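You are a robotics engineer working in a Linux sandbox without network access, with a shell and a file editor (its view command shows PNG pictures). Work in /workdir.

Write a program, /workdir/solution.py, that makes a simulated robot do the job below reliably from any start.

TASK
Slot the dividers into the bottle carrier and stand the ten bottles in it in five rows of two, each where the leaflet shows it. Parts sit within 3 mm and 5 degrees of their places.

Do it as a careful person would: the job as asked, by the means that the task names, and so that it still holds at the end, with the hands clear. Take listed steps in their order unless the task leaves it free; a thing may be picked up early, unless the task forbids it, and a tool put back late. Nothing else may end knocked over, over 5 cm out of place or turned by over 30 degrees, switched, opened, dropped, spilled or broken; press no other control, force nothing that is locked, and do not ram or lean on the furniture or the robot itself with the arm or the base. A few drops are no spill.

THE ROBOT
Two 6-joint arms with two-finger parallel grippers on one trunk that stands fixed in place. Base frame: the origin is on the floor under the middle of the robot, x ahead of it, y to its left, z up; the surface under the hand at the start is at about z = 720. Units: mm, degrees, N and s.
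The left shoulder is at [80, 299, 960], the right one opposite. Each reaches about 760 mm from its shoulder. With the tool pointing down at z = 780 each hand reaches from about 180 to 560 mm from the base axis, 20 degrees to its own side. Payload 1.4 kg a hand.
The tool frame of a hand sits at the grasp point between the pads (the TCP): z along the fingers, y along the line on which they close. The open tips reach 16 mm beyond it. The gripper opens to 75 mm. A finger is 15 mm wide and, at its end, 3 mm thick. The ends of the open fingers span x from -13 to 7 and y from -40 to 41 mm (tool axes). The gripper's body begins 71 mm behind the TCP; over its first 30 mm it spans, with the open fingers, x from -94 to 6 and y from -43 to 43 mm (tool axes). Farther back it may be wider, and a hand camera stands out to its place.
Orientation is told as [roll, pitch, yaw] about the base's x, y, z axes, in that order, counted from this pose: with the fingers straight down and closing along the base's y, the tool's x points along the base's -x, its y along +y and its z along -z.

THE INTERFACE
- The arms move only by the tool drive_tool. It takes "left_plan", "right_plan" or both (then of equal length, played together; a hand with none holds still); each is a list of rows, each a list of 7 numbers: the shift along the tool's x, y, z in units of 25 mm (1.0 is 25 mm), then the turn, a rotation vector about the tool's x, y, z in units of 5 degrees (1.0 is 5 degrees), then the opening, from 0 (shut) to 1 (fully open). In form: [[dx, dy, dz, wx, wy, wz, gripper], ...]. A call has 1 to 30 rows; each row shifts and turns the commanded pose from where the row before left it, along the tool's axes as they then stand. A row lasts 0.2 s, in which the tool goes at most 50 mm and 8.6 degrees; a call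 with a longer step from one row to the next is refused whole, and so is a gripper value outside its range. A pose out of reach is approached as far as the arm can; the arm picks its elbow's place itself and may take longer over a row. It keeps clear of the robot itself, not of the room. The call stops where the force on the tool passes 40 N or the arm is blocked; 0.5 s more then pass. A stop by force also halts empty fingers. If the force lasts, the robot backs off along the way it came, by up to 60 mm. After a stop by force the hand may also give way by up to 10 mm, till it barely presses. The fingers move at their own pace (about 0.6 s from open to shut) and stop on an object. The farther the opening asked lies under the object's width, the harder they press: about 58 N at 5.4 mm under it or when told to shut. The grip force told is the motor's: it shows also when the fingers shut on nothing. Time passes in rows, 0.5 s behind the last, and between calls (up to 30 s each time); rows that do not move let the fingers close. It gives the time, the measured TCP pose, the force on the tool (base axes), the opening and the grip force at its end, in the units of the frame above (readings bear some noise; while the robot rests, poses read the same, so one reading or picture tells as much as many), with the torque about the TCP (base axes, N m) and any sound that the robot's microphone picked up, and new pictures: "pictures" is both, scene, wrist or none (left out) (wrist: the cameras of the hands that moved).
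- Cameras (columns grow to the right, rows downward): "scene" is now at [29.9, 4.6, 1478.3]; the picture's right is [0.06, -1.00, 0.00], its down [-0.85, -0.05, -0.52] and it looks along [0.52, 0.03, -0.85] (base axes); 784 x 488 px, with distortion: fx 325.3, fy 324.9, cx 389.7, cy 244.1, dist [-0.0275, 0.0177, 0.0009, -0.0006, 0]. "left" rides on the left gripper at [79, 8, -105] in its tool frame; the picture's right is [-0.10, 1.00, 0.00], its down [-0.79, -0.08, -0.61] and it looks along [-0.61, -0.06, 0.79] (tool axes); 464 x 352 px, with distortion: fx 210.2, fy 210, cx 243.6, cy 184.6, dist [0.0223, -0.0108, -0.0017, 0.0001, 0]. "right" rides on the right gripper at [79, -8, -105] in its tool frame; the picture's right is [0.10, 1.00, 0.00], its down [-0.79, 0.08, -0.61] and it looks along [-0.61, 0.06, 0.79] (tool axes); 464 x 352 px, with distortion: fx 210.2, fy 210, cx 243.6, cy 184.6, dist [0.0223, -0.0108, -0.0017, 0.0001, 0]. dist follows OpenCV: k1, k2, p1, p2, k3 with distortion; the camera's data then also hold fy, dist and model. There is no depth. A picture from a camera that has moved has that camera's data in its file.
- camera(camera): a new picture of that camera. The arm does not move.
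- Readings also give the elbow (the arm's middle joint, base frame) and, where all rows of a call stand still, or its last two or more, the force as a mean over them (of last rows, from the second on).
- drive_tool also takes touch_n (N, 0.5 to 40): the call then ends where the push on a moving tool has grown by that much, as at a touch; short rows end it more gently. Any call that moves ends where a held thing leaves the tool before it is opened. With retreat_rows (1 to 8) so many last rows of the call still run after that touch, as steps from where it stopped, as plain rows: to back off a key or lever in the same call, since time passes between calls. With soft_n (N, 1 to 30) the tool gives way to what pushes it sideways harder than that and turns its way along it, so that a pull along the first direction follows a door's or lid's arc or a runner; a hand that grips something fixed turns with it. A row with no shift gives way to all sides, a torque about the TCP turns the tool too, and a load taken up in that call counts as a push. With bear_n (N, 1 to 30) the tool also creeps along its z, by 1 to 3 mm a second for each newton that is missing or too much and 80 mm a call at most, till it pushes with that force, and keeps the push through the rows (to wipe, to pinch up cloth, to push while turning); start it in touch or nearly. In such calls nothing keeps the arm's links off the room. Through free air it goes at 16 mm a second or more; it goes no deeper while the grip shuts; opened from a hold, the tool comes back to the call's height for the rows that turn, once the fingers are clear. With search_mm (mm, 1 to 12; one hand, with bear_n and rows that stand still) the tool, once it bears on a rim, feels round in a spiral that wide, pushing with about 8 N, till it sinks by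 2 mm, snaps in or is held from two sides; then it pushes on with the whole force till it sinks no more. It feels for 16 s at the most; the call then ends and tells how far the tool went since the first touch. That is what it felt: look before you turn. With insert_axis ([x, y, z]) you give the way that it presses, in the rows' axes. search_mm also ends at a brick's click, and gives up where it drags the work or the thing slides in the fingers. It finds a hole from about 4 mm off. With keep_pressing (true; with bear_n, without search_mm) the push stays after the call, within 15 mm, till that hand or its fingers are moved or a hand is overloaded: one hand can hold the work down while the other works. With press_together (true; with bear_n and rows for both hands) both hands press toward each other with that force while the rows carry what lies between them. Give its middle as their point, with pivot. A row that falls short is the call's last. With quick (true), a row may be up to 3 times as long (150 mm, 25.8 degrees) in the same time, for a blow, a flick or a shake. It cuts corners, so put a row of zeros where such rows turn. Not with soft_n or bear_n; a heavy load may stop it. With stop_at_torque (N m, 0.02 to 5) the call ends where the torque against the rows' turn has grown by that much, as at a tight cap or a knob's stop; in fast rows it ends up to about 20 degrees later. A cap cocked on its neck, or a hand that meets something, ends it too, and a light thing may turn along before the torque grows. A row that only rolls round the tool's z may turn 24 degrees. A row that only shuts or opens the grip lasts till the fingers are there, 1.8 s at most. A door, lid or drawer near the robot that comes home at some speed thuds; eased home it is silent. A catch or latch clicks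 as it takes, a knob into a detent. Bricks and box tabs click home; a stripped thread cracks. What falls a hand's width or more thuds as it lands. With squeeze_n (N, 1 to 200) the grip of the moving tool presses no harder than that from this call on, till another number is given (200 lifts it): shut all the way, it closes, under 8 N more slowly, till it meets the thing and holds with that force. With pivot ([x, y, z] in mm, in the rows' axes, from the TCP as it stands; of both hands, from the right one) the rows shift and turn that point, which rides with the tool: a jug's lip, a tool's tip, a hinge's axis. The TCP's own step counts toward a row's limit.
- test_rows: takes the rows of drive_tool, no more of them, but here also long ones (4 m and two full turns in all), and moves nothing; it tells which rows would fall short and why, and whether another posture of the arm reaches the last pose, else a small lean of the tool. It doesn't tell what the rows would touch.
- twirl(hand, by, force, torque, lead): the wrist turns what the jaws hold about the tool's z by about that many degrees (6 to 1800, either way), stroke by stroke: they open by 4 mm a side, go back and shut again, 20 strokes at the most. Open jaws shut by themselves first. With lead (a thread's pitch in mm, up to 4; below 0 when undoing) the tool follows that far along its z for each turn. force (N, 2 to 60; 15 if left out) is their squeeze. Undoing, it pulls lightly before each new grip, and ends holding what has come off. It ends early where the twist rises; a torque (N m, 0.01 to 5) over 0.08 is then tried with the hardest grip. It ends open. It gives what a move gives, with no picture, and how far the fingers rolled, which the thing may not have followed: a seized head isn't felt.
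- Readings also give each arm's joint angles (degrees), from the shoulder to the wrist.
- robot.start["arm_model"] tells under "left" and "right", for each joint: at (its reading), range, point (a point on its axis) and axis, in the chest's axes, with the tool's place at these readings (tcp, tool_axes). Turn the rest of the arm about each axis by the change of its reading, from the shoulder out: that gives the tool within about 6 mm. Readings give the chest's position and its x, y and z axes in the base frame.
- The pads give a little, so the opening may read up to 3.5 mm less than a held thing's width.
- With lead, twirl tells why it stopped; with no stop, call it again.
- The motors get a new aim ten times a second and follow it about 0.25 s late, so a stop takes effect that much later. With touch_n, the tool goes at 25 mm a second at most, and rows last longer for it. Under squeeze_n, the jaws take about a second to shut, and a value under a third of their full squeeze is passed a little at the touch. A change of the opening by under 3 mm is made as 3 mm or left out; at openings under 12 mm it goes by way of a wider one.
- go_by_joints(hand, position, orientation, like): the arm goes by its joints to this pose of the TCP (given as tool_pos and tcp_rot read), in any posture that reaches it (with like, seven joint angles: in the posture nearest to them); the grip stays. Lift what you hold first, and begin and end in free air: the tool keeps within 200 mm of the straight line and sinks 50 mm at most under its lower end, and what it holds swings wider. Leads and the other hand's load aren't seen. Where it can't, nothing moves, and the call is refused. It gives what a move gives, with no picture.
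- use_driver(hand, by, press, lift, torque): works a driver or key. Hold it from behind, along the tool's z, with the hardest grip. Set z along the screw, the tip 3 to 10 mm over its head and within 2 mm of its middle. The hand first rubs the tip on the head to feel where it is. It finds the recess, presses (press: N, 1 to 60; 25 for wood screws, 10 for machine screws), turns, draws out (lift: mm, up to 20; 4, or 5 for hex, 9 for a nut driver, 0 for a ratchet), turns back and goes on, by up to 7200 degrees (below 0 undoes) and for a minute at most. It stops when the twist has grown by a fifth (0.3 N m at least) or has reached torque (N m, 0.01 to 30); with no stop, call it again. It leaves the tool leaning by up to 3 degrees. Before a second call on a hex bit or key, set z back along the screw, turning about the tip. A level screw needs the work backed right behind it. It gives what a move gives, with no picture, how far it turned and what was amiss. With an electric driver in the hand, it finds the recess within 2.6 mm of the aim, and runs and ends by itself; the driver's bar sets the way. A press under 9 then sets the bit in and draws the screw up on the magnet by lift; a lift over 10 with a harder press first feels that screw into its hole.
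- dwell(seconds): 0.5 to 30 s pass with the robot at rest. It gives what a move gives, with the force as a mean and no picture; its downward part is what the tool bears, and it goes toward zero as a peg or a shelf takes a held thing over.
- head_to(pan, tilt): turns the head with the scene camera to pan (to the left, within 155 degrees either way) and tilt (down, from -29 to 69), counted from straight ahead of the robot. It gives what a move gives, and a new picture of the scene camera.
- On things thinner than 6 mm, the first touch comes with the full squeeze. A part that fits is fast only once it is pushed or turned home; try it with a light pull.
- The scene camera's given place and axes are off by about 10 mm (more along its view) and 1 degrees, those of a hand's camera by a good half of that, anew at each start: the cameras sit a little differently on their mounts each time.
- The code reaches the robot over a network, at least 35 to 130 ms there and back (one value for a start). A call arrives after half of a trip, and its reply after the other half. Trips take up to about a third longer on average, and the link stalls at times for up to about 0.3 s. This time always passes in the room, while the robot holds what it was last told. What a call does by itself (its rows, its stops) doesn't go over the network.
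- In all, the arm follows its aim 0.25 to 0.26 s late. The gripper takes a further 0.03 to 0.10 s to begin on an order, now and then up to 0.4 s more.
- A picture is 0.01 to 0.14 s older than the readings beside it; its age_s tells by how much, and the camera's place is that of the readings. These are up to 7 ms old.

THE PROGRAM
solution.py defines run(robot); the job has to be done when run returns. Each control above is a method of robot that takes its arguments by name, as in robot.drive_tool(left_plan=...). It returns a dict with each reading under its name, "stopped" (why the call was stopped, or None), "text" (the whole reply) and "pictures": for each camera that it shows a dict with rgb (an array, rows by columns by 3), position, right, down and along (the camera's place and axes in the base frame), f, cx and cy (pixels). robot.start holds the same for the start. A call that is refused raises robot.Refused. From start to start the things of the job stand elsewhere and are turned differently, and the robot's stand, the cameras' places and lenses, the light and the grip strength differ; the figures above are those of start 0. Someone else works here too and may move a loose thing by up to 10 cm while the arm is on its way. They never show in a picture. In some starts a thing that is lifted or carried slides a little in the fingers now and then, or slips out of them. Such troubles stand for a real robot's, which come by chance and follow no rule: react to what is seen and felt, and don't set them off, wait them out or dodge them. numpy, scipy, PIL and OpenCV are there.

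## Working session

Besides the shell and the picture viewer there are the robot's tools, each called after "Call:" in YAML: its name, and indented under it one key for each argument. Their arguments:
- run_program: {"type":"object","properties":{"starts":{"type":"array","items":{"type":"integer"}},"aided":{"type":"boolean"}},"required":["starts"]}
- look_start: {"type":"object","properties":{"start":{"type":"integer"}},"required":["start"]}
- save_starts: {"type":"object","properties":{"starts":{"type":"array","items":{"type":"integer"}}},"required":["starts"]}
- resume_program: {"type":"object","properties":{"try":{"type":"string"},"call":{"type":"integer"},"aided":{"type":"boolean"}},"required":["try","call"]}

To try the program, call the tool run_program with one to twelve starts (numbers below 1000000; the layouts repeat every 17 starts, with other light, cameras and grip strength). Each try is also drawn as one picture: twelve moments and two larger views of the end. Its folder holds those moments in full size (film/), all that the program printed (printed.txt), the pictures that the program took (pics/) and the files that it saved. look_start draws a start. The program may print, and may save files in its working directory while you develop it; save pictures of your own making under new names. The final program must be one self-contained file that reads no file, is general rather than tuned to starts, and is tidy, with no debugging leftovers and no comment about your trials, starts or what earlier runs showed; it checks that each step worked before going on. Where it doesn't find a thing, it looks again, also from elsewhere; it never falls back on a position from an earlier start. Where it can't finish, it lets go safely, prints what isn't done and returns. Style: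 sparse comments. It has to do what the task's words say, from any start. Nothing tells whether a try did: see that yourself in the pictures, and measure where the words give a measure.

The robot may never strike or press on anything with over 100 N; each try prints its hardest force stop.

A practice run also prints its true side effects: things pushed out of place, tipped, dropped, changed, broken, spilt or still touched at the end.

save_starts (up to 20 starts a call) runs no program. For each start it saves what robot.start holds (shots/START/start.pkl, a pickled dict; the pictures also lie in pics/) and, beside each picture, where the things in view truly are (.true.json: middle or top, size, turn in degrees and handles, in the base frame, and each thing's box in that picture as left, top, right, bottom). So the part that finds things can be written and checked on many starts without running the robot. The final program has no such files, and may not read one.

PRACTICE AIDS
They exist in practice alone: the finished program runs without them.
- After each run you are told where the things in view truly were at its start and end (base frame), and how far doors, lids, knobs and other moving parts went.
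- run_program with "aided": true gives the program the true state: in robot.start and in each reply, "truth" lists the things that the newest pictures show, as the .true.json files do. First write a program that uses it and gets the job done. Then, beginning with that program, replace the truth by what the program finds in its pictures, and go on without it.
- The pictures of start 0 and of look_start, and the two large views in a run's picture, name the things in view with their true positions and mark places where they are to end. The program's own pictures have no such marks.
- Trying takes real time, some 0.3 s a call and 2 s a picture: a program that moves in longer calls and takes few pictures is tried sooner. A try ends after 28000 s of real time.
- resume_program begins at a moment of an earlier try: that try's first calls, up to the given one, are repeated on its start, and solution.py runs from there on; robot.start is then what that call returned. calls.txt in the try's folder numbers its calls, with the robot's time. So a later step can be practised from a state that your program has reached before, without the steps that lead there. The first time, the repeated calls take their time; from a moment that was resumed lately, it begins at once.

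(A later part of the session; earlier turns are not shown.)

```bash
cd /workdir && cat src/d_arm.py src/e_move.py
```

```text
# ---------------------------------------------------------------- arms

class Chain:
    """Kinematics of one arm; all methods take batches."""

    def __init__(self, model, chest):
        self.used = np.flatnonzero(norm(model["axis"], axis=1) > 0.5)
        self.zero, self.range = (np.array(model[k], float)[self.used] for k in ("at", "range"))
        self.points = apply(chest, model["point"])[self.used]
        self.axes = unit(np.array(model["axis"])[self.used]) @ chest[:3, :3].T
        self.tool = chest @ pose(turn(turn_of(np.array(model["tool_axes"]).T)), model["tcp"])
        self.cross = np.cross(np.eye(3), self.axes[:, None])

    def forward(self, q):
        """Tool pose, and the axis and a point of each joint."""
        a = ((q - self.zero) * DEG)[..., None, None]
        R = np.eye(3) + np.sin(a) * self.cross + (1 - np.cos(a)) * (self.cross @ self.cross)
        T = pose(R, self.points - (R @ self.points[..., None])[..., 0])
        for j in range(1, 6):
            T[..., j, :, :] = T[..., j - 1, :, :] @ T[..., j, :, :]
        axes, points = ((T[..., :3, :3] @ v[..., None])[..., 0] for v in (self.axes, self.points))
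        return T[..., 5, :, :] @ self.tool, axes, points + T[..., :3, 3]

    def jacobian(self, q, point=None):
        """Tool pose, and the mm and degrees by which a degree of each joint moves a point on the tool."""
        T, axes, points = self.forward(q)
        lever = (T[..., None, :3, 3] if point is None else point) - points
        return T, np.swapaxes(np.concatenate([np.cross(axes, lever) * DEG, axes], -1), -1, -2)

    def inverse(self, goal, q=(0, 20, 80, 40, 90, 0)):
        """Joint angles, and whether they meet the goal."""
        q = np.zeros(goal.shape[:-2] + (6,)) + q
        scale = np.array([1, 1, 1, 4, 4, 4])
        for _ in range(25):
            T, J = self.jacobian(q)
            e = scale * np.concatenate([goal[..., :3, 3] - T[..., :3, 3],
                                        turn_of(goal[..., :3, :3] @ np.swapaxes(T[..., :3, :3], -1, -2))], -1)
            if abs(e).max() < 0.01:
                break
            Jt = np.swapaxes(J, -1, -2) * scale
            step = np.linalg.solve(Jt @ np.swapaxes(Jt, -1, -2) + 0.02 * np.eye(6), Jt @ e[..., None])[..., 0]
            step /= np.maximum(1, abs(step).max(-1, keepdims=True) / 20)
            q = np.clip(q + step, np.maximum(self.range[:, 0], (-999, -999, 15, -999, 0, -999)), self.range[:, 1])
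        return q, norm(e, axis=-1) < 0.5


OPEN, HAND_WEIGHT = 75.0, 10.0
STIFFNESS = np.array([14, 13.2, 13.2, 1.72, 1.72, 1.72])
FRICTION = np.array([0.53, 0.37, 0.73, 0.93, 0.88, 0.96])
DRAG = np.array([0, 0.31, 0.12, 0.4, 0.5, 0])
DROOP = np.array([0, 0.06, 0.03, 0.2, 0.3, 0])
PLAY = np.array([0.25, 0.1, 0.12, 0.15, 0.2, 0.2])


class Arm:
    """An arm as a frame. Its true joint angles are the readings plus an offset, a sag and some play."""

    def __init__(self, belief, name, start):
        self.belief, self.name, self.side = belief, name, 1 if name == "left" else -1
        self.chain = Chain(start["arm_model"][name], shift(*start["chest position"]))
        self.slot, self.local = belief.add(self, 18), np.zeros((3, 6))
        self.local[1, 3] = 0.6
        belief.loosen(self.slot, np.diag(np.r_[1.2, 1.8, 1.8, 1.8, 1.5, 1.5, 0, 0.1, 0.1, 0.3, 0.3, 0.3, PLAY]))
        self.q, self.held = self.chain.zero, None
        self.read(start)
        self.camera = Frame(belief, inv(self.chain.forward(self.q)[0]) @ camera_pose(start["pictures"][name]), self)
        self.camera.loosen((6, 6, 7, 0.55, 0.55, 0.55))
        self.command, self.command_known, self.opening = self.q, False, OPEN
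        self.friction, self.bias, self.calibrated = FRICTION.copy(), np.zeros(6), False

    def read(self, reply):
        R = Rotation.from_euler("xyz", reply[self.name + "_tcp_rot"], degrees=True).as_matrix() @ np.diag([-1, 1, -1])
        joints = np.array(reply[self.name + "_joint angles"])[self.chain.used]
        before, self.q = self.q, self.chain.inverse(pose(R, reply[self.name + "_tool_pos"]), joints)[0]
        self.width = reply[self.name + "_gripper_width"]
        self.cache = None
        moved = abs(self.q - before).max()
        if moved > 0.05:
            self.local = self.local * [[1], [1], [0]]
            self.belief.loosen(slice(self.slot.stop - 6, self.slot.stop), np.diag(PLAY), anew=True)
            self.doubt(0.012 * np.sqrt(moved))

    def doubt(self, degrees):
        self.belief.loosen(slice(self.slot.start, self.slot.start + 6), degrees * np.eye(6))

    def moments(self, q):
        """About each joint: the lever of the hand's weight, and the moment of the load. Lengths in 100 mm."""
        T, axes, points = self.chain.forward(q)
        load = apply(self.held.local, self.held.shape.middle) if self.held else np.zeros(3)
        hand, load = (-np.cross(axes, apply(T, [p]) - points)[..., 2] / 100 for p in ((-35, 0, -100), load))
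        return hand, load * (self.held.shape.weight if self.held else 0)

    def levers(self, q):
        hand, load = self.moments(q)
        return hand + load / HAND_WEIGHT

    def slack(self, q):
        """True joint angles less the readings."""
        return self.local[0] + self.local[1] * self.levers(q) + self.local[2]

    def lead(self, way, q=None):
        """How far the command has to run ahead of each joint to move it that way, or to keep it still."""
        hand, load = self.moments(self.q if q is None else q)
        load = load / STIFFNESS
        return way * (self.friction + DRAG * abs(hand) + 0.08 * abs(load)) + self.bias - DROOP * hand - load

    def solve(self, goal):
        """True joint angles for tool poses, and by how many degrees they keep within reach."""
        q, met = self.chain.inverse(goal)
        read = q - self.slack(q)
        low, high = (self.chain.range + (5, -5)).T
        low[2] = 32
        return q, np.where(met, np.minimum(read - low, high - read).min(-1), -99)

    def state(self):
        if self.cache is None or self.cache[0] is not self.local:
            q = self.q + self.slack(self.q)
            self.cache = self.local, (q, *self.chain.forward(q), self.levers(self.q))
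        return self.cache[1]

    @property
    def joints(self):
        return self.state()[0]

    @property
    def pose(self):
        return self.state()[1]

    def correct(self, error):
        self.local = self.local + error.reshape(3, 6)

    def motion(self):
        _, _, axes, points, levers = self.state()
        M, J = np.zeros((6, len(self.belief.cov))), twists(axes, points)
        M[:, self.slot] = np.hstack([J, J * levers, J])
        return M

    def solids(self, q=None):
        T, axes, points = self.state()[1:4] if q is None else self.chain.forward(q)
        parts = [hand_solids(round(self.width)) @ inv(T)]
        for j in (1, 2):
            z = unit(points[j + 1] - points[j])
            parts.append(LINK @ inv(pose(np.array([axes[j], np.cross(z, axes[j]), z]).T, points[j])))
        return np.vstack(parts)

    def balls(self, q):
        """Centres of balls that cover hand and forearm, where the robot itself takes them to be."""
        T, _, points = self.chain.forward(q - self.slack(q))
        forearm = np.linspace(points[..., 2, :], points[..., 3, :], 5, axis=-2)
        return np.concatenate([apply(T, HAND_BALLS), forearm, points[..., 4:5, :]], -2)

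    def trace_fingers(self, view):
        lines = (FINGER_EDGES[:, 1:].reshape(-1, 2, 3) + FINGER_EDGES[:, :1, None] * (0, self.width / 2, 0)) * (1, self.side, 1)
        lines = np.array([[0.9, 0.1], [0.1, 0.9], [0, 0]]) @ lines
        points, tangents, bright = view.spread(lines, self.camera.local[:3, 3], 3)
        uv, normals, _, motion = view.trace(apply(self.pose, points), tangents @ self.pose[:3, :3].T, bright)
        return uv, normals, np.full(len(uv), -self.side), motion


def gap(a, b):
    """The room between two arms' balls; the robot refuses to bring it under about 10 mm."""
    return (norm(a[..., None, :] - b[..., None, :, :], axis=-1) - BALL_RADII[:, None] - BALL_RADII).min((-1, -2))


@cache
def hand_solids(width):
    return solids_of(hand_hulls(width))


@cache
def hand_skin(width):
    hulls = hand_hulls(width)
    return np.vstack([skin_of(hulls[:4], 11), skin_of(hulls[4:6], 35), skin_of(hulls[6:], 18)])


def camera_pose(picture):
    return pose(turn(turn_of(np.array([picture[k] for k in ("right", "down", "along")]).T)), picture["position"])


# ---------------------------------------------------------------- moving

class Trouble(Exception):
    """A step did not go as planned."""


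class Mover:
    """Drives the arms along clear paths, allowing for the friction of their joints."""

    def __init__(self, robot):
        self.robot, self.reply, self.belief = robot, robot.start, Belief()
        self.arms = self.belief.arms = [Arm(self.belief, name, robot.start) for name in ("left", "right")]
        self.things = self.belief.things

    def other(self, arm):
        return self.arms[arm is self.arms[0]]

    def note(self, reply):
        self.reply = reply
        for arm in self.arms:
            arm.read(reply)

    def drive(self, arm, commands):
        """Sends joint commands as rows of tool steps."""
        steps = [arm.command]
        for q in commands:
            a, b = arm.chain.forward(np.array([steps[-1], q]))[0]
            steps += list(np.linspace(steps[-1], q, int(distance(a, b) / 47) + 2)[1:])
        poses = arm.chain.forward(np.array(steps))[0]
        moves = inv(poses[:-1]) @ poses[1:]
        rows = np.c_[moves[:, :3, 3] / 25, turn_of(moves[:, :3, :3]) / 5, np.full(len(moves), arm.opening / OPEN)]
        arm.command = steps[-1]
        for i in range(0, len(rows), 30):
            self.note(self.robot.drive_tool(**{arm.name + "_plan": rows[i:i + 30].tolist()}))
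            if problem := self.reply["stopped"] or "out of reach" * ("out of reach" in self.reply["text"]):
                self.take_over(arm)
                raise Trouble(problem)

    def take_over(self, arm):
        """At the start and after a stop the commanded pose is unknown, so it is set to where the arm stands."""
        position, orientation, joints = (self.reply[arm.name + key] for key in ("_tool_pos", "_tcp_rot", "_joint angles"))
        arm.command, arm.command_known = arm.q, False
        with suppress(self.robot.Refused):
            self.note(self.robot.go_by_joints(hand=arm.name, position=position, orientation=orientation, like=joints))
            arm.command_known = True

    def relax(self, arm):
        self.drive(arm, [arm.q + arm.lead(0)])

    def grip(self, arm, opening):
        arm.opening = min(opening, OPEN)
        self.drive(arm, [arm.command])

    def follow(self, arm, legs, learn=True):
        """Runs through legs, each given as true joint angles along it and a pace in mm a row."""
        path = [arm.joints]
        for knots, pace in legs:
            knots = np.vstack([path[-1], knots])
            poses = arm.chain.forward(knots)[0]
            along = np.r_[0, np.cumsum(distance(poses[:-1], poses[1:]) + 1e-6)]
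            t = np.linspace(0, 1, int(along[-1] / pace) + 3)[1:]
            at = along[-1] * (t - 0.6 * np.sin(2 * np.pi * t) / (2 * np.pi))
            path += list(np.array([np.interp(at, along, k) for k in knots.T]).T)
        path = np.array(path) - arm.slack(np.array(path))
        way, turned, commands = np.zeros(6), path[0], []
        for i in range(1, len(path)):
            ahead = path[min(i + 1, len(path) - 1)]
            way = np.where(abs(ahead - turned) > 0.15, np.sign(ahead - turned), way)
            turned = np.clip(turned, ahead - 0.15, ahead + 0.15)
            commands.append(path[i] + arm.lead(way, path[i]))
        self.drive(arm, commands + [commands[-1], path[-1] + arm.lead(0, path[-1])])
        short = (path[-1] - arm.q) * way
        log('   follow', arm.name, len(commands), arm.held and arm.held.name, 'short', short, 'way', way.astype(int), 'err', (arm.chain.forward(arm.q)[0] - arm.chain.forward(path[-1])[0])[:3, 3]) #dbg
        if learn:
            short = 0.08 * np.clip(short, -0.6, 0.6) * (abs(path[-1] - path[max(len(path) - 7, 0)]) > 0.8)
            arm.friction = np.clip(arm.friction + short, FRICTION - 0.4, FRICTION + 0.8)
            arm.bias = np.clip(arm.bias + short * way, -0.6, 0.6)

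    def glide(self, arm, goal, pace=8, learn=True):
        """Moves the tool straight to a pose."""
        start = arm.pose
        t = np.linspace(0, 1, 7)[1:, None]
        q, reach = arm.solve(pose(start[:3, :3] @ turn(t * turn_of(start[:3, :3].T @ goal[:3, :3])),
                                  start[:3, 3] + t * (goal - start)[:3, 3]))
        if reach.max() < -4:
            raise Trouble("out of reach")
        self.follow(arm, [(q[reach >= -4], pace)], learn)

    def obstacles(self, arm, ignore=()):
        return np.vstack([t.solids() for t in self.things if t.known and t is not arm.held and t not in ignore] +
                         [np.zeros((0, 14, 4))])

    def clearance(self, poses, skin, solids, floor=TABLE + 12):
        """Least distance from the solids and from the table of a skin at each pose."""
        points = apply(poses.reshape(-1, 4, 4), skin)
        gaps = []
        for part in np.array_split(points, len(points) // 10 + 1):
            flat = part.reshape(-1, 3)
            bounds = box(*zip(flat.min(0), flat.max(0)))
            near = solids[heights(solids, bounds).min(2).max(1) < 60]
            gap = heights(near, flat).max(1).min(0, initial=60)
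            gaps.append(np.minimum(gap, flat[:, 2] - floor).reshape(len(part), -1).min(1))
        return np.concatenate(gaps).reshape(poses.shape[:-2])

    def travel(self, arm, goal, opening=0):
        """Moves the tool to a pose by way of two points chosen to keep it and its load clear."""
        end, reach = arm.solve(goal)
        if reach < -4:
            raise Trouble("out of reach")
        arm.opening = opening
        skin = hand_skin(round(max(arm.width, opening)))
        if arm.held:
            skin = np.vstack([skin, apply(arm.held.local, arm.held.shape.skin)])
        other = self.other(arm)
        solids, balls = np.vstack([self.obstacles(arm), other.solids()]), other.balls(other.joints)

        def clearances(q):
            poses = arm.chain.forward(q)[0]
            return poses, np.minimum(self.clearance(poses, skin, solids), gap(arm.balls(q), balls) + 10)

        def cost(a, b):
            count = int(distance(*arm.chain.forward(np.array([a, b]))[0]) / 20) + 2
            poses, free = clearances(np.linspace(a, b, count))
            wanted = np.minimum((room - 3 + 0.15 * distance(poses[:, None], ends)).min(1), 35)
            return 40 * max(0, (wanted - free).max())

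        def ways_out(T, q):
            back = unit((arm.chain.points[0] - T[:3, 3]) * (1, 1, 0))
            offsets = box((0, 70, 150), (0, -70, 70), (0, 50, 110, 170, 240)) @ np.array([back, np.cross(UP, back), UP])
            vias, reach = arm.solve(pose(p=offsets[1:]) @ T)
            vias = np.vstack([q, vias[reach > 0]])
            poses = arm.chain.forward(vias)[0]
            return vias, poses, distance(poses, T) + [cost(q, via) for via in vias] + 40 * (np.arange(len(vias)) > 0)

        ends, room = clearances(np.array([arm.joints, end]))
        (outs, out_poses, out_costs), (ins, in_poses, in_costs) = ways_out(arm.pose, arm.joints), ways_out(goal, end)
        least = out_costs[:, None] + in_costs + distance(out_poses[:, None], in_poses)
        best = np.inf, 0, 0
        for i, j in zip(*np.unravel_index(np.argsort(least, None)[:400], least.shape)):
            if least[i, j] < best[0]:
                best = min(best, (least[i, j] + cost(outs[i], ins[j]), i, j))
        _, i, j = best
        log('  travel', arm.name, 'room', room, 'via', out_poses[i][:3, 3], in_poses[j][:3, 3], goal[:3, 3], 'lack', cost(arm.joints, outs[i]) / 40, cost(outs[i], ins[j]) / 40, cost(ins[j], end) / 40) #dbg
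        self.follow(arm, [(outs[i], 22)] * bool(i) + [(np.linspace(outs[i], ins[j], 8), 29)] + [(end, 20)] * bool(j))
        if not arm.command_known:
            self.take_over(arm)

    def nudge(self, arm, jacobian, error, urge):
        """A small correction by those joints that can make it most surely. Gives the urge for the next one."""
        best = np.inf, None
        for chosen in list(product((0, 1), repeat=6))[1:]:
            A = jacobian * chosen
            step = np.linalg.solve(A.T @ A + 0.03 * np.eye(6), A.T @ error)
            cost = ((A @ step - error) ** 2).sum() + ((A * COARSENESS) ** 2).sum() + 0.03 * (step @ step + sum(chosen))
            if cost < best[0]:
                best = cost, step
        step, before = best[1], arm.q
        way = np.sign(step.round(2))
        urge = urge * (urge * way >= 0)
        self.drive(arm, [before + step + arm.lead(k * (way + urge * abs(way))) for k in (1.2, 0.9, 0.9, 0)])
        log('    nudge', step, 'got', arm.q - before, 'urge', urge) #dbg
        return urge + 0.25 * way * ((arm.q - before) * way < 0.4 * abs(step))


COARSENESS = np.array([0.15, 0.3, 0.4, 0.15, 0.12, 0.12])


def distance(a, b):
    """The longer of the shift and the turn between poses, a degree counting as much as in a row's limit."""
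    angle = np.arccos(np.clip(((a[..., :3, :3] * b[..., :3, :3]).sum((-1, -2)) - 1) / 2, -1, 1)) / DEG
    return np.maximum(norm(a[..., :3, 3] - b[..., :3, 3], axis=-1), 5.8 * angle)
```

```bash
cd /workdir && cat src/f_watch.py src/g_plan.py
```

```text
# ---------------------------------------------------------------- keeping track

GROUND = box(np.arange(320, 701, 10), np.arange(-700, 701, 10), (TABLE,))
LOOKOUTS = [(260, 470, 1000, 0, 0), (380, 200, 1000, -20, 0), (470, 330, 980, 0, 5), (400, 500, 980, 15, 0),
            (540, 260, 960, -10, 20), (480, 430, 960, -40, 15), (330, 330, 980, 0, 0)]


def stances(thing, lying):
    """The ways in which a thing may rest on the table or on a tray."""
    if lying:
        level = thing.shape.radius if thing.shape.round else 3
        return shift(z=TABLE + 2 + level) @ spin(np.arange(0, 360, 8)) @ pose(turn([90, 0, 0]), (0, thing.shape.height / 2, 0))
    if thing.shape.round:
        return [shift(z=TABLE + 3)]
    return shift(z=TABLE if thing.shape is CARRIER else TABLE + 4) @ spin(np.arange(-48, 49, 4))


class Watcher(Mover):
    """Finds the things and keeps their poses up to date."""

    def __init__(self, robot):
        super().__init__(robot)
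        self.scene = Frame(self.belief, camera_pose(robot.start["pictures"]["scene"]))
        self.scene.loosen((8, 9, 14, 0.8, 0.8, 0.6))
        self.carrier = Thing(self.belief, "carrier", CARRIER)
        self.dividers = [Thing(self.belief, "divider", DIVIDER) for _ in SLOTS]
        self.bottles = [Thing(self.belief, name, BOTTLES[name]) for name in CELLS]
        self.things += [self.carrier] + self.bottles + self.dividers
        self.votes = np.zeros(len(GROUND))
        self.views = []

    def take_pictures(self, arms=None):
        """New views from the given arms' cameras, or from all cameras."""
        cameras = {arm.name: arm.camera for arm in arms or self.arms} | ({} if arms else {"scene": self.scene})
        self.views = [View(self.robot.camera(camera=name)["pictures"][name], camera) for name, camera in cameras.items()]

    def look(self, arms=None):
        """Updates all things from new pictures, and gives how well each one matched."""
        self.take_pictures(arms)
        self.views = [v for v in self.views if v.camera is self.scene or self.belief.locate(v)]
        qualities = {}
        for thing in sorted((t for t in self.things if t.known), key=lambda t: t.parent in self.arms):
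            if thing.parent in self.arms:
                thing.loosen((0.3, 0.05, 0.3, 0.05, 0.2, 0.05), thing.parent.pose)
            elif thing is self.carrier:
                thing.loosen((0.25, 0.25, 0, 0, 0, 0.1))
            elif not thing.parent:
                thing.loosen((0.12, 0.12, 0.03, 0.01, 0.01, 0.03))
            elif thing.shape.round:
                thing.loosen((0.08, 0.08, 0, 0, 0, 0))
            qualities[thing] = self.belief.fit(thing, self.views)
        missed = [t for t, quality in qualities.items() if quality is not None and quality < SEEN and not t.parent]
        log('  look', ' '.join('%s:%d' % (t.name[:4], 100 * q) for t, q in qualities.items() if q is not None)) #dbg
        shoot(self) #dbg
        if not arms:
            for thing in missed:
                thing.known = False
            for thing in missed:
                qualities[thing] = self.find([thing], thing.at[:2], (120, 120), need=0.6)
            for thing in missed:
                thing.known = True
        return qualities

    def find(self, things, centre=(550, 0), reach=(240, 640), lying=False, need=0.55):
        """Searches the newest views for things. The best matches are settled first; gives the last one's quality."""
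        options, quality = {}, 0
        for thing in things:
            if thing.shape not in options:
                options[thing.shape] = self.belief.scan(thing, self.views, stances(thing, lying), centre, reach)

        def choose(thing):
            spread = (5, 5, 0.05, 0.02, 0.02, 3) if thing is self.carrier else (5, 5, 4, 3, 3, 5) if lying else (
                (4, 4, 2, 0.1, 0.1, 0) if thing.shape.round else (5, 3, 1, 1, 0.2, 3))
            return self.belief.choose(thing, self.views, options[thing.shape], spread, need)

        def trial(thing):
            saved, known = self.belief.save(), thing.known
            quality = choose(thing)
            self.belief.restore(saved)
            thing.known = known
            return -quality

        for thing in sorted(things, key=trial):
            quality = choose(thing)
            log('  find', thing.name, quality, thing.at, turn_of(thing.pose[:3, :3])) #dbg
        return quality

    def map_table(self):
        """Votes on where the views show bare table, judged by the colour in front of the carrier."""
        front = apply(self.carrier.pose, box((-90, -105), np.arange(-100, 101, 20), (0,)))
        for view in self.views:
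            screens = self.belief.screens(None, view)
            near, seen = (view.inside(view.project(p)) & ~hidden(screens, view.camera.at, p, 8) for p in (front, GROUND))
            if near.sum() > 4:
                wood = np.median(view.colours[view.pixels(view.project(front[near]))], axis=0)
                likeness = view.likeness(view.project(GROUND), (wood, (0.035, 0.045, 0.22)))
                self.votes += seen * (likeness - 0.5) * unit(view.camera.at - GROUND)[:, 2] ** 4

    def lookout(self, arm, index):
        x, y, z, yaw, tilt = LOOKOUTS[index]
        self.travel(arm, tool((x, y * arm.side, z), yaw * arm.side, tilt), OPEN)

    def take_stock(self):
        """Looks from one lookout after another until every thing has been confirmed or found anew."""
        unsure = [t for t in self.things if t.parent not in self.arms]
        for index in (1, 0, 2, 3, 5, 4, 6):
            for arm in sorted(self.arms, key=lambda arm: arm.pose[0, 3]):
                if not arm.held and (index == 0 or not self.other(arm).held):
                    self.lookout(arm, index)
            qualities = self.look()
            unsure = [t for t in unsure if (qualities.get(t) or 0) < 0.5]
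            for thing in unsure:
                known, thing.known = thing.known, False
                for lying in (False, True):
                    if not thing.known and not (lying and thing is self.carrier) and (not known or qualities[thing] is not None):
                        self.find([thing], lying=lying, need=0.6)
                if thing.known:
                    unsure = [t for t in unsure if t is not thing]
                thing.known |= known
            log('  stock', index, [t.name for t in unsure]) #dbg
            if not unsure:
                return

    def survey(self):
        for arm in self.arms:
            self.belief.match([(arm, View(self.robot.start["pictures"][arm.name], arm.camera))], Arm.trace_fingers)
            self.take_over(arm)
        for index in range(len(LOOKOUTS)):
            for arm in self.arms:
                self.lookout(arm, index)
            if not self.carrier.known:
                self.take_pictures()
                self.views = self.views[-1:]
                self.find([self.carrier], reach=(200, 200))
                if not self.carrier.known:
                    continue
                self.find(self.bottles)
            self.look()
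            if index >= 2:
                self.find([t for t in self.things if not t.known])
            self.map_table()
            if index >= 2 and all(t.known for t in self.things):
                break


# ---------------------------------------------------------------- planning

Plan = namedtuple("Plan", "merit arm pick put")
GOOD = 10


def upright(T):
    return T[2, 2] > np.cos(8 * DEG)


class Planner(Watcher):
    """Chooses hands, grips, spots to set things aside on, and viewpoints."""

    def inside(self, T):
        return (abs(apply(inv(self.carrier.pose), T[:3, 3])[:2]) < (70, 160)).all()

    def rise(self, T):
        """How far a thing has to be above that pose to be clear of its surroundings."""
        if not self.inside(T):
            return 40
        at_end = abs(apply(inv(self.carrier.pose), T[:3, 3])[1]) > 105
        return max(TABLE + (HANDLE if at_end else FLOOR + DIVIDER.height) + 14 - T[2, 3], 40)

    def opening(self, shape, T):
        return min(shape.width + (12 if self.inside(T) else 30), OPEN)

    def merits(self, arm, shape, grips, T, opening, solids):
        """For each grip on a thing at T: its best merit, and the tool's pose in the thing's frame for it."""
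        grips = spin(shape.spins)[:, None] @ grips
        poses = T @ grips
        merit = np.full(poses.shape[:2], -199.0)
        outward = unit((T[:3, 3] - arm.chain.points[0]) * (1, 1, 0))
        ok = (poses[..., :3, 1] @ np.cross(UP, outward) > -0.5) & (poses[..., 2, 2] < -0.1)
        if ok.any():
            q, reach = arm.solve(np.array([poses[ok], shift(z=self.rise(T)) @ poses[ok]]))
            reach = reach.min(0)
            ok[ok], q, reach = reach > -4, q[:, reach > -4], reach[reach > -4]
        if ok.any():
            room = self.clearance(poses[ok], hand_skin(round(opening)), solids, TABLE + (12 if upright(T) else -4))
            merit[ok] = (np.minimum(room, 20) + 3 * np.minimum(room - 8, 0) - 0.03 * abs(q[0, :, 5])
                         + 0.3 * np.minimum(reach, 20) + 4 * np.minimum(reach, 0))
        return merit.max(0), grips[merit.argmax(0), np.arange(grips.shape[1])]

    def plan(self, thing, source, target, ignore=()):
        """The best hand and grip to take a thing from one pose to another."""
        shape, plans = thing.shape, []
        for arm in self.arms:
            solids = self.obstacles(arm, [thing, *ignore])
            first, picks = self.merits(arm, shape, shape.grips, source, self.opening(shape, source), solids)
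            second, puts = self.merits(arm, shape, shape.grips, target, shape.width + 8, solids)
            merit = np.minimum(first, second) + 0.2 * np.maximum(first, second)
            merit -= 0.12 * abs(shape.grips[:, 0, 3]) + 4 * shape.grips[:, 0, 2] ** 2
            i = merit.argmax()
            plans.append(Plan(merit[i], arm, picks[i], puts[i]))
        return max(plans, key=lambda plan: plan.merit)

    def plan_held(self, arm, target):
        """The best way to put the held thing at a pose, as it really lies in the fingers."""
        shape, grip = arm.held.shape, inv(arm.held.local)
        merit, put = self.merits(arm, shape, grip[None], target, shape.width + 8, self.obstacles(arm))
        return Plan(merit[0], arm, grip, put[0])

    def spots(self, thing, near):
        """Free places on the bare table, nearest first, that are not in the way of a divider's handling."""
        bare = (self.votes > 0.02).reshape(len(np.unique(GROUND[:, 0])), -1).astype(np.uint8)
        room = 10 * cv2.distanceTransform(np.pad(cv2.medianBlur(bare, 3), 1), cv2.DIST_L2, 5)[1:-1, 1:-1].ravel()
        spots = GROUND[room >= 50]
        solids = np.vstack([t.solids() for t in self.things if t.known and t is not thing])
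        spots = spots[heights(solids, spots + 40 * UP).max(1).min(0) > 55]
        loose = [d.pose for d in self.dividers if d.known and not d.parent]
        for T in loose + [self.carrier.pose @ slot for slot in SLOTS if loose]:
            spots = spots[(abs(apply(inv(T), spots)[:, :2]) > (240, 90)).any(1)]
        chosen = []
        for spot in spots[np.argsort(norm(spots - near, axis=1))]:
            if all(norm(spot - other) > 45 for other in chosen):
                chosen.append(spot)
        return [pose(p=spot) for spot in chosen[:10]]

    def work_room(self, plan, source, target):
        """Joint angles of the working arm along a plan, and a test whether the idle arm is clear of them."""
        work = np.array([shift(z=z) @ T for T in (source @ plan.pick, target @ plan.put) for z in (0, 110)])
        q, idle = plan.arm.solve(work)[0], self.other(plan.arm)
        busy = plan.arm.balls(np.vstack([q, np.linspace(q[1], q[3], 8)] + [plan.arm.joints] * bool(plan.arm.held)))
        return q, lambda joints, margin: gap(idle.balls(joints), busy).min() > margin

    def make_way(self, plan, source, target):
        """Moves the idle hand off if it is in the way."""
        idle = self.other(plan.arm)
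        if not self.work_room(plan, source, target)[1](idle.joints, 22):
            self.lookout(idle, 0)

    def watch(self, plan, thing, target):
        """Puts the idle hand where it is clear of the work and sees the target across the other's line of sight."""
        arm, skin = self.other(plan.arm), hand_skin(round(OPEN))
        q, clear = self.work_room(plan, thing.pose, target)
        focus, options = target[:3, 3] + 90 * UP, [arm.pose]
        for far, yaw, dip in product(range(220, 600, 40), range(10, 90, 15), (30, 42, 54)):
            T = tool((0, 0, 0), -arm.side * yaw, 68 - dip)
            sight = turn([0, 0, -arm.side * yaw]) @ turn([0, dip, 0])[:, 0]
            options.append(pose(p=focus - far * sight - (T @ arm.camera.local)[:3, 3]) @ T)
        options = np.array(options)
        eyes = (options @ arm.camera.local)[:, :3, 3]
        joints, reach = arm.solve(options)
        across = unit((focus - eyes) * (1, 1, 0)) @ (target @ plan.put)[:3, 1]
        screens = np.vstack([self.obstacles(arm, [thing]), plan.arm.solids(q[2])])
        marks = apply(target, thing.shape.skin)
        seen = np.array([1.05 - hidden(screens, eye, marks, 0).mean() for eye in eyes])
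        score = seen * (0.1 + across ** 2) / norm(focus - eyes, axis=1) * (reach > 0)
        score[0] *= 1.4 * clear(arm.joints, 22)
        for i in np.argsort(-score)[:np.count_nonzero(score)]:
            if not i:
                return
            if clear(joints[i], 32) and self.clearance(options[i], skin, self.obstacles(arm)) > 40:
                log('  observer', arm.name, eyes[i], 'across', across[i], 'seen', seen[i]) #dbg
                return self.travel(arm, options[i], OPEN)
        self.lookout(arm, 0)
```

```bash
cd /workdir && cat src/h_hand.py src/i_job.py src/z_dbg.py
```

```text
# ---------------------------------------------------------------- handling

class Handler(Planner):
    """Picks things up and puts them down under the cameras' watch."""

    def steer(self, arm, aim, tolerance, rounds, landing=False):
        """Corrects the tool by sight until it, or the foot of its load, lies as at the pose aim().

        With landing, the error is judged as it will be once the shoulder has lowered the load.
        Gives the error that is left, as a multiple of the tolerance."""
        urge = np.zeros(6)
        for left in range(rounds, -1, -1):
            point = arm.held.local[:3, 3] if arm.held else np.zeros(3)
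            goal, here = aim(), apply(arm.pose, point)
            error = np.r_[apply(goal, point) - here, turn_of(goal[:3, :3] @ arm.pose[:3, :3].T)]
            J = arm.chain.jacobian(arm.joints, here)[1]
            across = unit(goal[:3, 1] * (1, 1, 0))
            W = np.kron(np.eye(2), [np.cross(across, UP), across, UP]) / np.array(tolerance)[:, None]
            if landing:
                W[:, 2] -= W @ J[:, 1] / J[2, 1]
            miss = W @ error
            if landing:
                W[2, 2] = 1 / tolerance[2]
                miss[2] = (error[2] + tolerance[2] + 1) / tolerance[2]
            log('   steer', miss * tolerance) #dbg
            if abs(miss).max() < 1 or not left:
                return abs(miss).max()
            urge = self.nudge(arm, W @ J, miss, urge)
            if arm.held:
                self.check_hold(arm)
            else:
                self.look([arm])

    def pick(self, thing, plan):
        arm, shape = plan.arm, thing.shape
        log('PICK', thing.name, thing.at, arm.name, 'merit', plan.merit, 'at', plan.pick[:3, 3], 'tilt', np.arccos(-plan.pick[2, 2]) / DEG) #dbg
        above = shift(z=apply(thing.pose, shape.skin)[:, 2].max() + 30 - (thing.pose @ plan.pick)[2, 3])
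        goal = above @ thing.pose @ plan.pick
        self.travel(arm, goal, self.opening(shape, thing.pose))
        if (self.look()[thing] or 0) < SEEN or distance(above @ thing.pose @ plan.pick, goal) > 30:
            raise Trouble("the %s is not where it was" % thing.name)
        self.steer(arm, lambda: above @ thing.pose @ plan.pick, (8, (arm.opening - shape.width) / 4, 12, 4, 4, 4), 2)
        self.glide(arm, thing.pose @ plan.pick)
        self.look([arm])
        if self.steer(arm, lambda: thing.pose @ plan.pick, (2.5, 2, 3, 1.5, 2.5, 5 if shape.round else 1.5), 5) > 2:
            raise Trouble("the hand does not get to the %s" % thing.name)
        self.grip(arm, 0)
        log('  gripped', arm.width, shape.width, DBG['last'][arm.name + '_gripper_force']) #dbg
        if not max(shape.width - 6, 0.8) < arm.width < shape.width + 2:
            raise Trouble("the grip missed the %s" % thing.name)
        self.attach(thing, arm)
        self.glide(arm, shift(z=self.rise(thing.pose)) @ arm.pose, learn=False)
        self.check_hold(arm)

    def attach(self, thing, arm):
        """The pads centre the thing and square it up; its other errors stay."""
        T = inv(arm.pose) @ thing.pose
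        pinch = apply(inv(T), (0, 0, 0)) * ((0, 0, 1) if thing.shape.round else (1, 0, 1))
        axis = T[:3, 2 if thing.shape.round else 1]
        square = unit(axis * ((1, 0, 1) if thing.shape.round else (0, 1, 0)))
        R = turn(np.cross(axis, square) / DEG) @ T[:3, :3]
        arm.held = thing
        thing.put(arm.pose @ pose(R, apply(T, pinch) * (1, 0, 1) - R @ pinch), arm, (1, 0.6, 1, 0.4, 0.6, 0.4), arm.pose)

    def detach(self, arm):
        """The thing settles: a bottle on its foot, a divider down its grooves."""
        thing, T, arm.held = arm.held, arm.held.pose, None
        parent, level = (self.carrier, TABLE + FLOOR) if self.inside(T) else (None, TABLE)
        seats = self.carrier.pose @ np.array([slot @ S for slot in SLOTS for S in spin(DIVIDER.spins)])
        seat = seats[distance(seats, T).argmin()]
        if thing.shape.round and upright(T):
            thing.put(shift(*T[:2, 3], level), parent, (1.5, 1.5, 0.2, 0.05, 0.05, 0))
        elif not thing.shape.round and upright(T) and (abs(inv(seat) @ T)[:3, 3] < (12, 5, 20)).all():
            thing.put(seat, parent, (0.6, 0.5, 3, 0.5, 0.5, 0.3))
        else:
            thing.put(T, parent, (4, 4, 4, 3, 3, 3))

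    def check_hold(self, arm):
        """Measures anew how the thing lies in the fingers, since it may have slid or turned there."""
        thing = arm.held
        before = thing.local #dbg
        if arm.width < thing.shape.width / 6:
            raise Trouble("the %s has left the hand" % thing.name)
        R, give = thing.local[:3, :3].T, 0.5 if thing.shape.round else 1.5
        root = np.zeros((6, 4))
        root[:3, :2], root[:3, 2] = give * R[:, ::2], 2.5 * thing.pose[2, :3]
        root[:, 3] = np.r_[R @ np.cross((0, 1, 0), thing.local[:3, 3]) * DEG, R[:, 1]]
        self.belief.loosen(thing.slot, root)
        qualities = self.look()
        if (qualities[self.carrier] or 0) < SEEN and self.inside(thing.pose):
            raise Trouble("the carrier is not where it was")
        quality = qualities[thing] or 0
        if quality < 0.6:
            turned = arm.pose @ pose(turn(box((0,), range(-42, 43, 6), (0,)))) @ thing.local
            poses = [shift(z=z) @ T for T in turned for z in (0, -10)]
            quality = self.belief.choose(thing, self.views, poses, (4, 4, 4, 2, 2, 1), max(quality + 0.04, SEEN), arm) or quality
        log('  hold', quality, 'slid', (inv(before) @ thing.local)[:3, 3], turn_of((inv(before) @ thing.local)[:3, :3]), 'w', arm.width, bias(self, arm)) #dbg
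        if quality < SEEN:
            raise Trouble("the %s is not seen in the hand" % thing.name)

    def release(self, arm):
        """Lets go of the held thing and draws the hand off."""
        thing = arm.held
        self.detach(arm)
        self.relax(arm)
        self.grip(arm, arm.width + 11)
        self.glide(arm, shift(z=apply(thing.pose, thing.shape.skin)[:, 2].max() + 32 - arm.pose[2, 3]) @ arm.pose)
        if (self.look()[thing] or 0) < SEEN:
            raise Trouble("the %s is not where it was put" % thing.name)

    def carry(self, arm, place):
        """Brings the held thing over the pose place(). Gives the tool's pose as a function of the thing's height."""
        thing = arm.held

        def aim(z):
            return shift(z=z) @ place() @ plan.put @ inv(plan.pick) @ inv(thing.local)

        for _ in range(3):
            plan = self.plan_held(arm, place())
            if plan.merit < -20:
                raise Trouble("the %s cannot be brought to its place" % thing.name)
            if self.inside(place()):
                self.watch(plan, thing, place())
            else:
                self.make_way(plan, thing.pose, place())
            goal = aim(self.rise(place()))
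            self.travel(arm, goal)
            self.check_hold(arm)
            if distance(aim(self.rise(place())), goal) < 20:
                return aim
        raise Trouble("the place of the %s keeps moving" % thing.name)

    def stand(self, arm, place):
        """Stands the held bottle at the pose place()."""
        thing, aim = arm.held, self.carry(arm, place)
        log('STAND', thing.name) #dbg
        if self.inside(place()):
            for height, lower in ((self.rise(place()), 42), (42, 6)):
                if self.steer(arm, lambda: aim(height), (2.2, 2.2, 8, 1.2, 1.2, 5), 5) > 1.8:
                    raise Trouble("the %s does not get over its cell" % thing.name)
                self.lower(arm, aim, lower)
            self.steer(arm, lambda: aim(0), (0.8, 0.8, 3.5, 1.2, 1.2, 6), 8, landing=True)
        else:
            self.lower(arm, aim, 6)
            self.steer(arm, lambda: aim(0), (8, 8, 5, 2, 2, 8), 3, landing=True)
        self.land(arm, aim)
        self.release(arm)
        log('STOOD', thing.name, *rel(self, thing, inv(self.carrier.pose) @ place())[:4]) #dbg

    def lower(self, arm, aim, height):
        self.glide(arm, aim(height), 7, learn=False)
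        self.check_hold(arm)
        if arm.pose[2, 3] > aim(height + 12)[2, 3] or not upright(arm.held.pose):
            raise Trouble("the %s is caught on something" % arm.held.name)

    def sink(self, arm, depth):
        """Lowers the tool by the shoulder alone, the one move that keeps to its line. The soft wrist yields to a touch."""
        shoulder, rate = np.eye(6)[1], -arm.chain.jacobian(arm.joints)[1][2, 1]
        goal = arm.q + max(depth, 0) / rate * shoulder
        for push in (1.3, 1.6, 1.9):
            lead = arm.lead(push * shoulder)
            self.drive(arm, [(arm.q + goal) / 2 + lead] + 3 * [goal + lead] + [goal + arm.lead(0)])
            if (goal - arm.q)[1] * rate < 1.5:
                break

    def land(self, arm, aim):
        self.sink(arm, arm.pose[2, 3] - aim(0)[2, 3])
        log('   land', 'left', ((arm.pose - aim(0)) @ arm.held.local)[:3, 3]) #dbg
        if arm.pose[2, 3] - aim(0)[2, 3] > 7:
            raise Trouble("the %s does not go down" % arm.held.name)

    def rock(self, arm):
        """Sways the wrist, so that a divider that bears on the rim finds its grooves."""
        sway = np.linalg.solve(arm.chain.jacobian(arm.joints)[1][(0, 1, 5), 3:], np.r_[arm.pose[:2, 1], 0])
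        sway = np.r_[0, 0, 0, sway / abs(sway).max()]
        self.drive(arm, [arm.command + k * sway for k in (1, 1.8, 2.4, 0, -1, -1.8, -2.4, -3, 1, 2, 2.8, 3.4, 0)])

    def slot_in(self, arm, place):
        """Lowers the held divider down its grooves to the pose place()."""
        thing, aim, mouth = arm.held, self.carry(arm, place), WALL - FLOOR
        slot = inv(self.carrier.pose) @ place() #dbg
        log('SLOT', slot[1, 3]) #dbg

        def entered():
            return arm.pose[2, 3] < aim(mouth - 4)[2, 3]

        for _ in range(4):
            self.glide(arm, aim(mouth + 7), 5)
            self.check_hold(arm)
            self.steer(arm, lambda: aim(mouth), (1.2, 0.7, 4, 1.5, 1.2, 0.6), 7, landing=True)
            self.sink(arm, arm.pose[2, 3] - aim(mouth - 12)[2, 3])
            log('  sunk', entered(), *rel(self, thing, slot)[:2]) #dbg
            if not entered():
                self.rock(arm)
            self.check_hold(arm)
            log('  entered', *rel(self, thing, slot)) #dbg
            if entered() and upright(thing.pose):
                break
        else:
            raise Trouble("the divider does not enter its grooves")
        for push in (3, 10, 20):
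            self.glide(arm, aim(-push), 5, learn=False)
            self.check_hold(arm)
            log('  down', *rel(self, thing, slot)) #dbg
            if thing.at[2] < TABLE + FLOOR + 1.5:
                break
        self.release(arm)
        log('SLOTTED', *rel(self, thing, slot)) #dbg


# ---------------------------------------------------------------- the job

Step = namedtuple("Step", "name things place")


class Job(Handler):
    def __init__(self, robot):
        super().__init__(robot)
        self.steps = [Step("divider %d" % (i + 1), self.dividers, slot) for i, slot in enumerate(SLOTS)]
        self.steps += [Step(b.name + " bottle", [b], CELLS[b.name]) for b in self.bottles]
        self.tries, self.done = Counter(), set()

    def offset(self, thing, place):
        """How far the thing is from a place in the carrier, in mm, a degree of lean counting 0.7."""
        T = inv(self.carrier.pose @ place) @ thing.pose
        x, y, z = apply(T, thing.shape.middle) - thing.shape.middle
        return max(np.hypot(x, y), 0.75 * z, 0.7 * np.arccos(min(T[2, 2], 1)) / DEG)

    def error(self, step):
        return min((self.offset(t, step.place) for t in step.things if t.known and t.parent not in self.arms), default=np.inf)

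    def take(self, thing, plan, target):
        if plan.merit < -20:
            raise Trouble("there is no grip for the %s" % thing.name)
        self.make_way(plan, thing.pose, target)
        self.pick(thing, plan)

    def set_aside(self, thing, near, least=-10):
        """Stands a bottle on a free spot from which it can be taken to its cell."""
        best = least, None, None
        for spot in self.spots(thing, near):
            plan = self.plan(thing, thing.pose, spot)
            if plan.merit > best[0]:
                merit = min(plan.merit, self.plan(thing, spot, self.carrier.pose @ CELLS[thing.name]).merit)
                log('  spot', spot[:3, 3], plan.merit, merit) #dbg
                if merit > best[0]:
                    best = merit + 1, plan, spot
                if merit > 18:
                    break
        _, plan, spot = best
        if plan:
            self.take(thing, plan, spot)
            self.stand(plan.arm, lambda: spot)

    def clear_grip(self, thing, target):
        """Sets aside the bottles that stand in the way of the best grip."""
        bottles = [b for b in self.bottles if b.known and not b.parent and b is not thing]
        plan = self.plan(thing, thing.pose, target, bottles)
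        for bottle in bottles:
            sweep = pose(p=box((0,), (0,), (0, 30, 60))) @ thing.pose @ plan.pick
            skin = hand_skin(round(self.opening(thing.shape, thing.pose)))
            if plan.merit > -20 and self.clearance(sweep, skin, bottle.solids(), 0).min() < 16:
                self.set_aside(bottle, bottle.at)

    def fetch_divider(self, step):
        """Takes a loose divider or, where its hand cannot reach the slot, one from an earlier slot."""
        target, known = self.carrier.pose @ step.place, [d for d in self.dividers if d.known]
        seats = {d: slot for d in known for slot in SLOTS if slot is not step.place and self.offset(d, slot) < 8}
        loose = [d for d in known if d not in seats]
        if not loose:
            raise Trouble("a divider is missing")
        thing = min(loose, key=lambda d: norm(d.at - target[:3, 3]))
        if self.plan(thing, thing.pose, target, self.bottles).merit < GOOD and not self.inside(thing.pose):
            earlier = [d for d in seats if seats[d][1, 3] > step.place[1, 3]]
            thing = max([thing] + earlier, key=lambda d: self.plan(d, d.pose, target, self.bottles).merit)
        self.clear_grip(thing, target)
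        self.take(thing, self.plan(thing, thing.pose, target), target)

    def fetch_bottle(self, thing, target):
        if not thing.known:
            raise Trouble("the %s bottle is missing" % thing.name)
        plan = self.plan(thing, thing.pose, target)
        if plan.merit < GOOD:
            self.set_aside(thing, target[:3, 3], plan.merit + 4)
            plan = self.plan(thing, thing.pose, target)
        if plan.merit < 0:
            self.clear_grip(thing, target)
            plan = self.plan(thing, thing.pose, target)
        self.take(thing, plan, target)

    def do(self, step):
        def place():
            return self.carrier.pose @ step.place

        if not self.holder():
            if step.things is self.dividers:
                self.fetch_divider(step)
            else:
                self.fetch_bottle(step.things[0], place())
        arm = self.holder()
        if arm.held not in step.things or self.plan_held(arm, place()).merit < -20:
            self.put_down(arm)
        elif step.things is self.dividers:
            self.slot_in(arm, place)
        else:
            self.stand(arm, place)

    def holder(self):
        return next((arm for arm in self.arms if arm.held), None)

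    def put_down(self, arm):
        """Frees the hand of a thing that cannot go to its place as it is held."""
        thing = arm.held
        if thing.shape.round:
            places = self.spots(thing, thing.at)
        else:
            places = [self.carrier.pose @ s.place for s in self.steps if thing in s.things and self.error(s) > 20]
        best = max(places, key=lambda T: self.plan_held(arm, T).merit)
        (self.stand if thing.shape.round else self.slot_in)(arm, lambda: best)

    def draw_back(self, arm):
        """Gets a hand clear after a step has failed."""
        thing = arm.held
        if thing and arm.width < thing.shape.width / 6:
            thing.put(thing.pose, None, np.ones(6))
            thing.known, arm.held = False, None
        if arm.opening == 0 and not arm.held:
            self.grip(arm, arm.width + 11)
        skin = apply(arm.held.local, arm.held.shape.skin) if arm.held else hand_skin(round(arm.width))
        lifts = pose(p=box((0,), (0,), range(0, 130, 10))) @ arm.pose
        self.glide(arm, lifts[(self.clearance(lifts, skin, self.obstacles(arm)) > 12).argmax()], learn=False)

    def recover(self):
        for arm in self.arms:
            with suppress(Trouble):
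                self.draw_back(arm)
        with suppress(Trouble):
            self.take_stock()

    def next_step(self):
        """The first step that is not done. One that was done once is judged less strictly."""
        for step in self.steps:
            if self.error(step) < (2.6 if step.name in self.done else min(1.7 + 0.2 * self.tries[step.name], 2.6)):
                self.done.add(step.name)
            elif self.tries[step.name] < 7:
                return step
        return None

    def work(self):
        self.survey()
        while step := self.next_step():
            self.tries[step.name] += 1
            log('STEP', step.name, self.tries[step.name], self.error(step)) #dbg
            try:
                self.do(step)
                if not self.next_step():
                    self.take_stock()
            except Trouble as trouble:
                log('TROUBLE', trouble) #dbg
                self.recover()
        for b in self.bottles: log('FINAL', b.name, *rel(self, b, CELLS[b.name])[:4]) #dbg


def rel(job, thing, place): #dbg
    T = inv(job.carrier.pose @ place) @ thing.pose #dbg
    return apply(T, thing.shape.middle) - thing.shape.middle, np.arccos(min(T[2, 2], 1)) / DEG, 'true', true(job, thing, job.carrier, place), 'carrier', job.carrier.at[:2], turn_of(job.carrier.pose[:3, :3])[2] #dbg
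def run(robot):
    Job(robot).work()


import sys, time, pickle, os
np.set_printoptions(precision=2, suppress=True, linewidth=250, legacy='1.25')
DBG = dict(t=0, n=0, shot=0, out=None, calls=[], truth={}, t0=time.time(), pic=None)
def log(*a):
    print('%5.1f' % DBG['t'], *[round(float(x), 2) if isinstance(x, (float, np.floating)) else x for x in a], file=DBG['out'], flush=True)
def shoot(job):
    DBG['shot'] += 1
    log('  shot', DBG['shot'], 'call', DBG['n'])
    if DBG['pic']: DBG['pic'](job, DBG['shot'])
def true(job, thing, parent, place):
    L = [t for k in ('scene', 'left', 'right') for t in DBG['truth'].get(k, [])]
    c = [t for t in L if t['name'] == 'bottle carrier']
    m = [t for t in L if thing.name in t['name'] and 'tray' not in t['name'] and (thing.shape.round or c and norm(t['centre'] - thing.middle - c[0]['centre'] + job.carrier.middle) < 24)]
    if not c or not m: return None
    C = pose(turn([0, 0, c[0]['yaw'] + 90]), [*c[0]['centre'][:2], 720]) if parent else np.eye(4)
    if parent and abs(turn_of(job.carrier.pose[:3, :3])[2] - c[0]['yaw'] - 90) < .6: C[:3, :3] = job.carrier.pose[:3, :3]
    return str(apply(inv(C @ place), m[0]['centre']) - UP * thing.shape.height / 2) + ' tilt %s abs %s' % (m[0]['tilt'], thing.middle - m[0]['centre'])
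def bias(job, arm):
    t = arm.held; L = [x for k in ('scene', 'left', 'right') for x in DBG['truth'].get(k, [])]
    c = [x for x in L if x['name'] == 'bottle carrier']; m = [x for x in L if t.name in x['name']]
    if not (c and m and t.shape.round and job.inside(t.pose)): return ''
    C = pose(turn([0, 0, c[0]['yaw'] + 90]), [*c[0]['centre'][:2], 720])
    e = apply(inv(job.carrier.pose), t.middle) - apply(inv(C), m[0]['centre']); y = unit((job.carrier.pose[:3, :3].T @ arm.pose[:3, 1]) * (1, 1, 0))
    return 'BIAS %s %d %.1f %.1f %.1f' % (t.name, t.at[2] - 730, e @ np.cross(y, UP), e @ y, e[2])
class Spy:
    def __init__(s, robot):
        s.r, s.start, s.Refused = robot, robot.start, robot.Refused
        s.keep('start', {}, robot.start)
    def keep(s, name, k, r):
        c = dict(r); c['pictures'] = {}
        for n, p in r.get('pictures', {}).items():
            c['pictures'][n] = dict(p, rgb=cv2.imencode('.png', np.asarray(p['rgb']), [cv2.IMWRITE_PNG_COMPRESSION, 1])[1] if name == 'start' else None)
        DBG['calls'].append((name, k, c))
    def __getattr__(s, name):
        def f(**k):
            DBG['n'] += 1
            try: r = getattr(s.r, name)(**k)
            except s.Refused as e:
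                log('REFUSED', name, e); DBG['calls'].append((name, k, str(e))); raise
            DBG['t'] = r.get('time_s', DBG['t']); s.keep(name, k, r)
            if 'time_s' in r: DBG['last'] = r
            if 'truth' in r and r.get('pictures'): DBG['truth'][list(r['pictures'])[0]] = r['truth']
            ex = {a: b for a, b in r.items() if a not in s.start and 'mean' not in a and a != 'taken' and 'allow' not in a}
            if r.get('stopped') or ex: log('REPLY', name, r.get('stopped'), ex)
            return r
        return f
_run = run
def run(robot):
    DBG['out'] = open('out.txt', 'w')
    try: _run(Spy(robot))
    finally:
        log('END real', time.time() - DBG['t0'], 'cpu', time.process_time())
        pickle.dump(DBG['calls'], open('calls.pkl', 'wb'))
```

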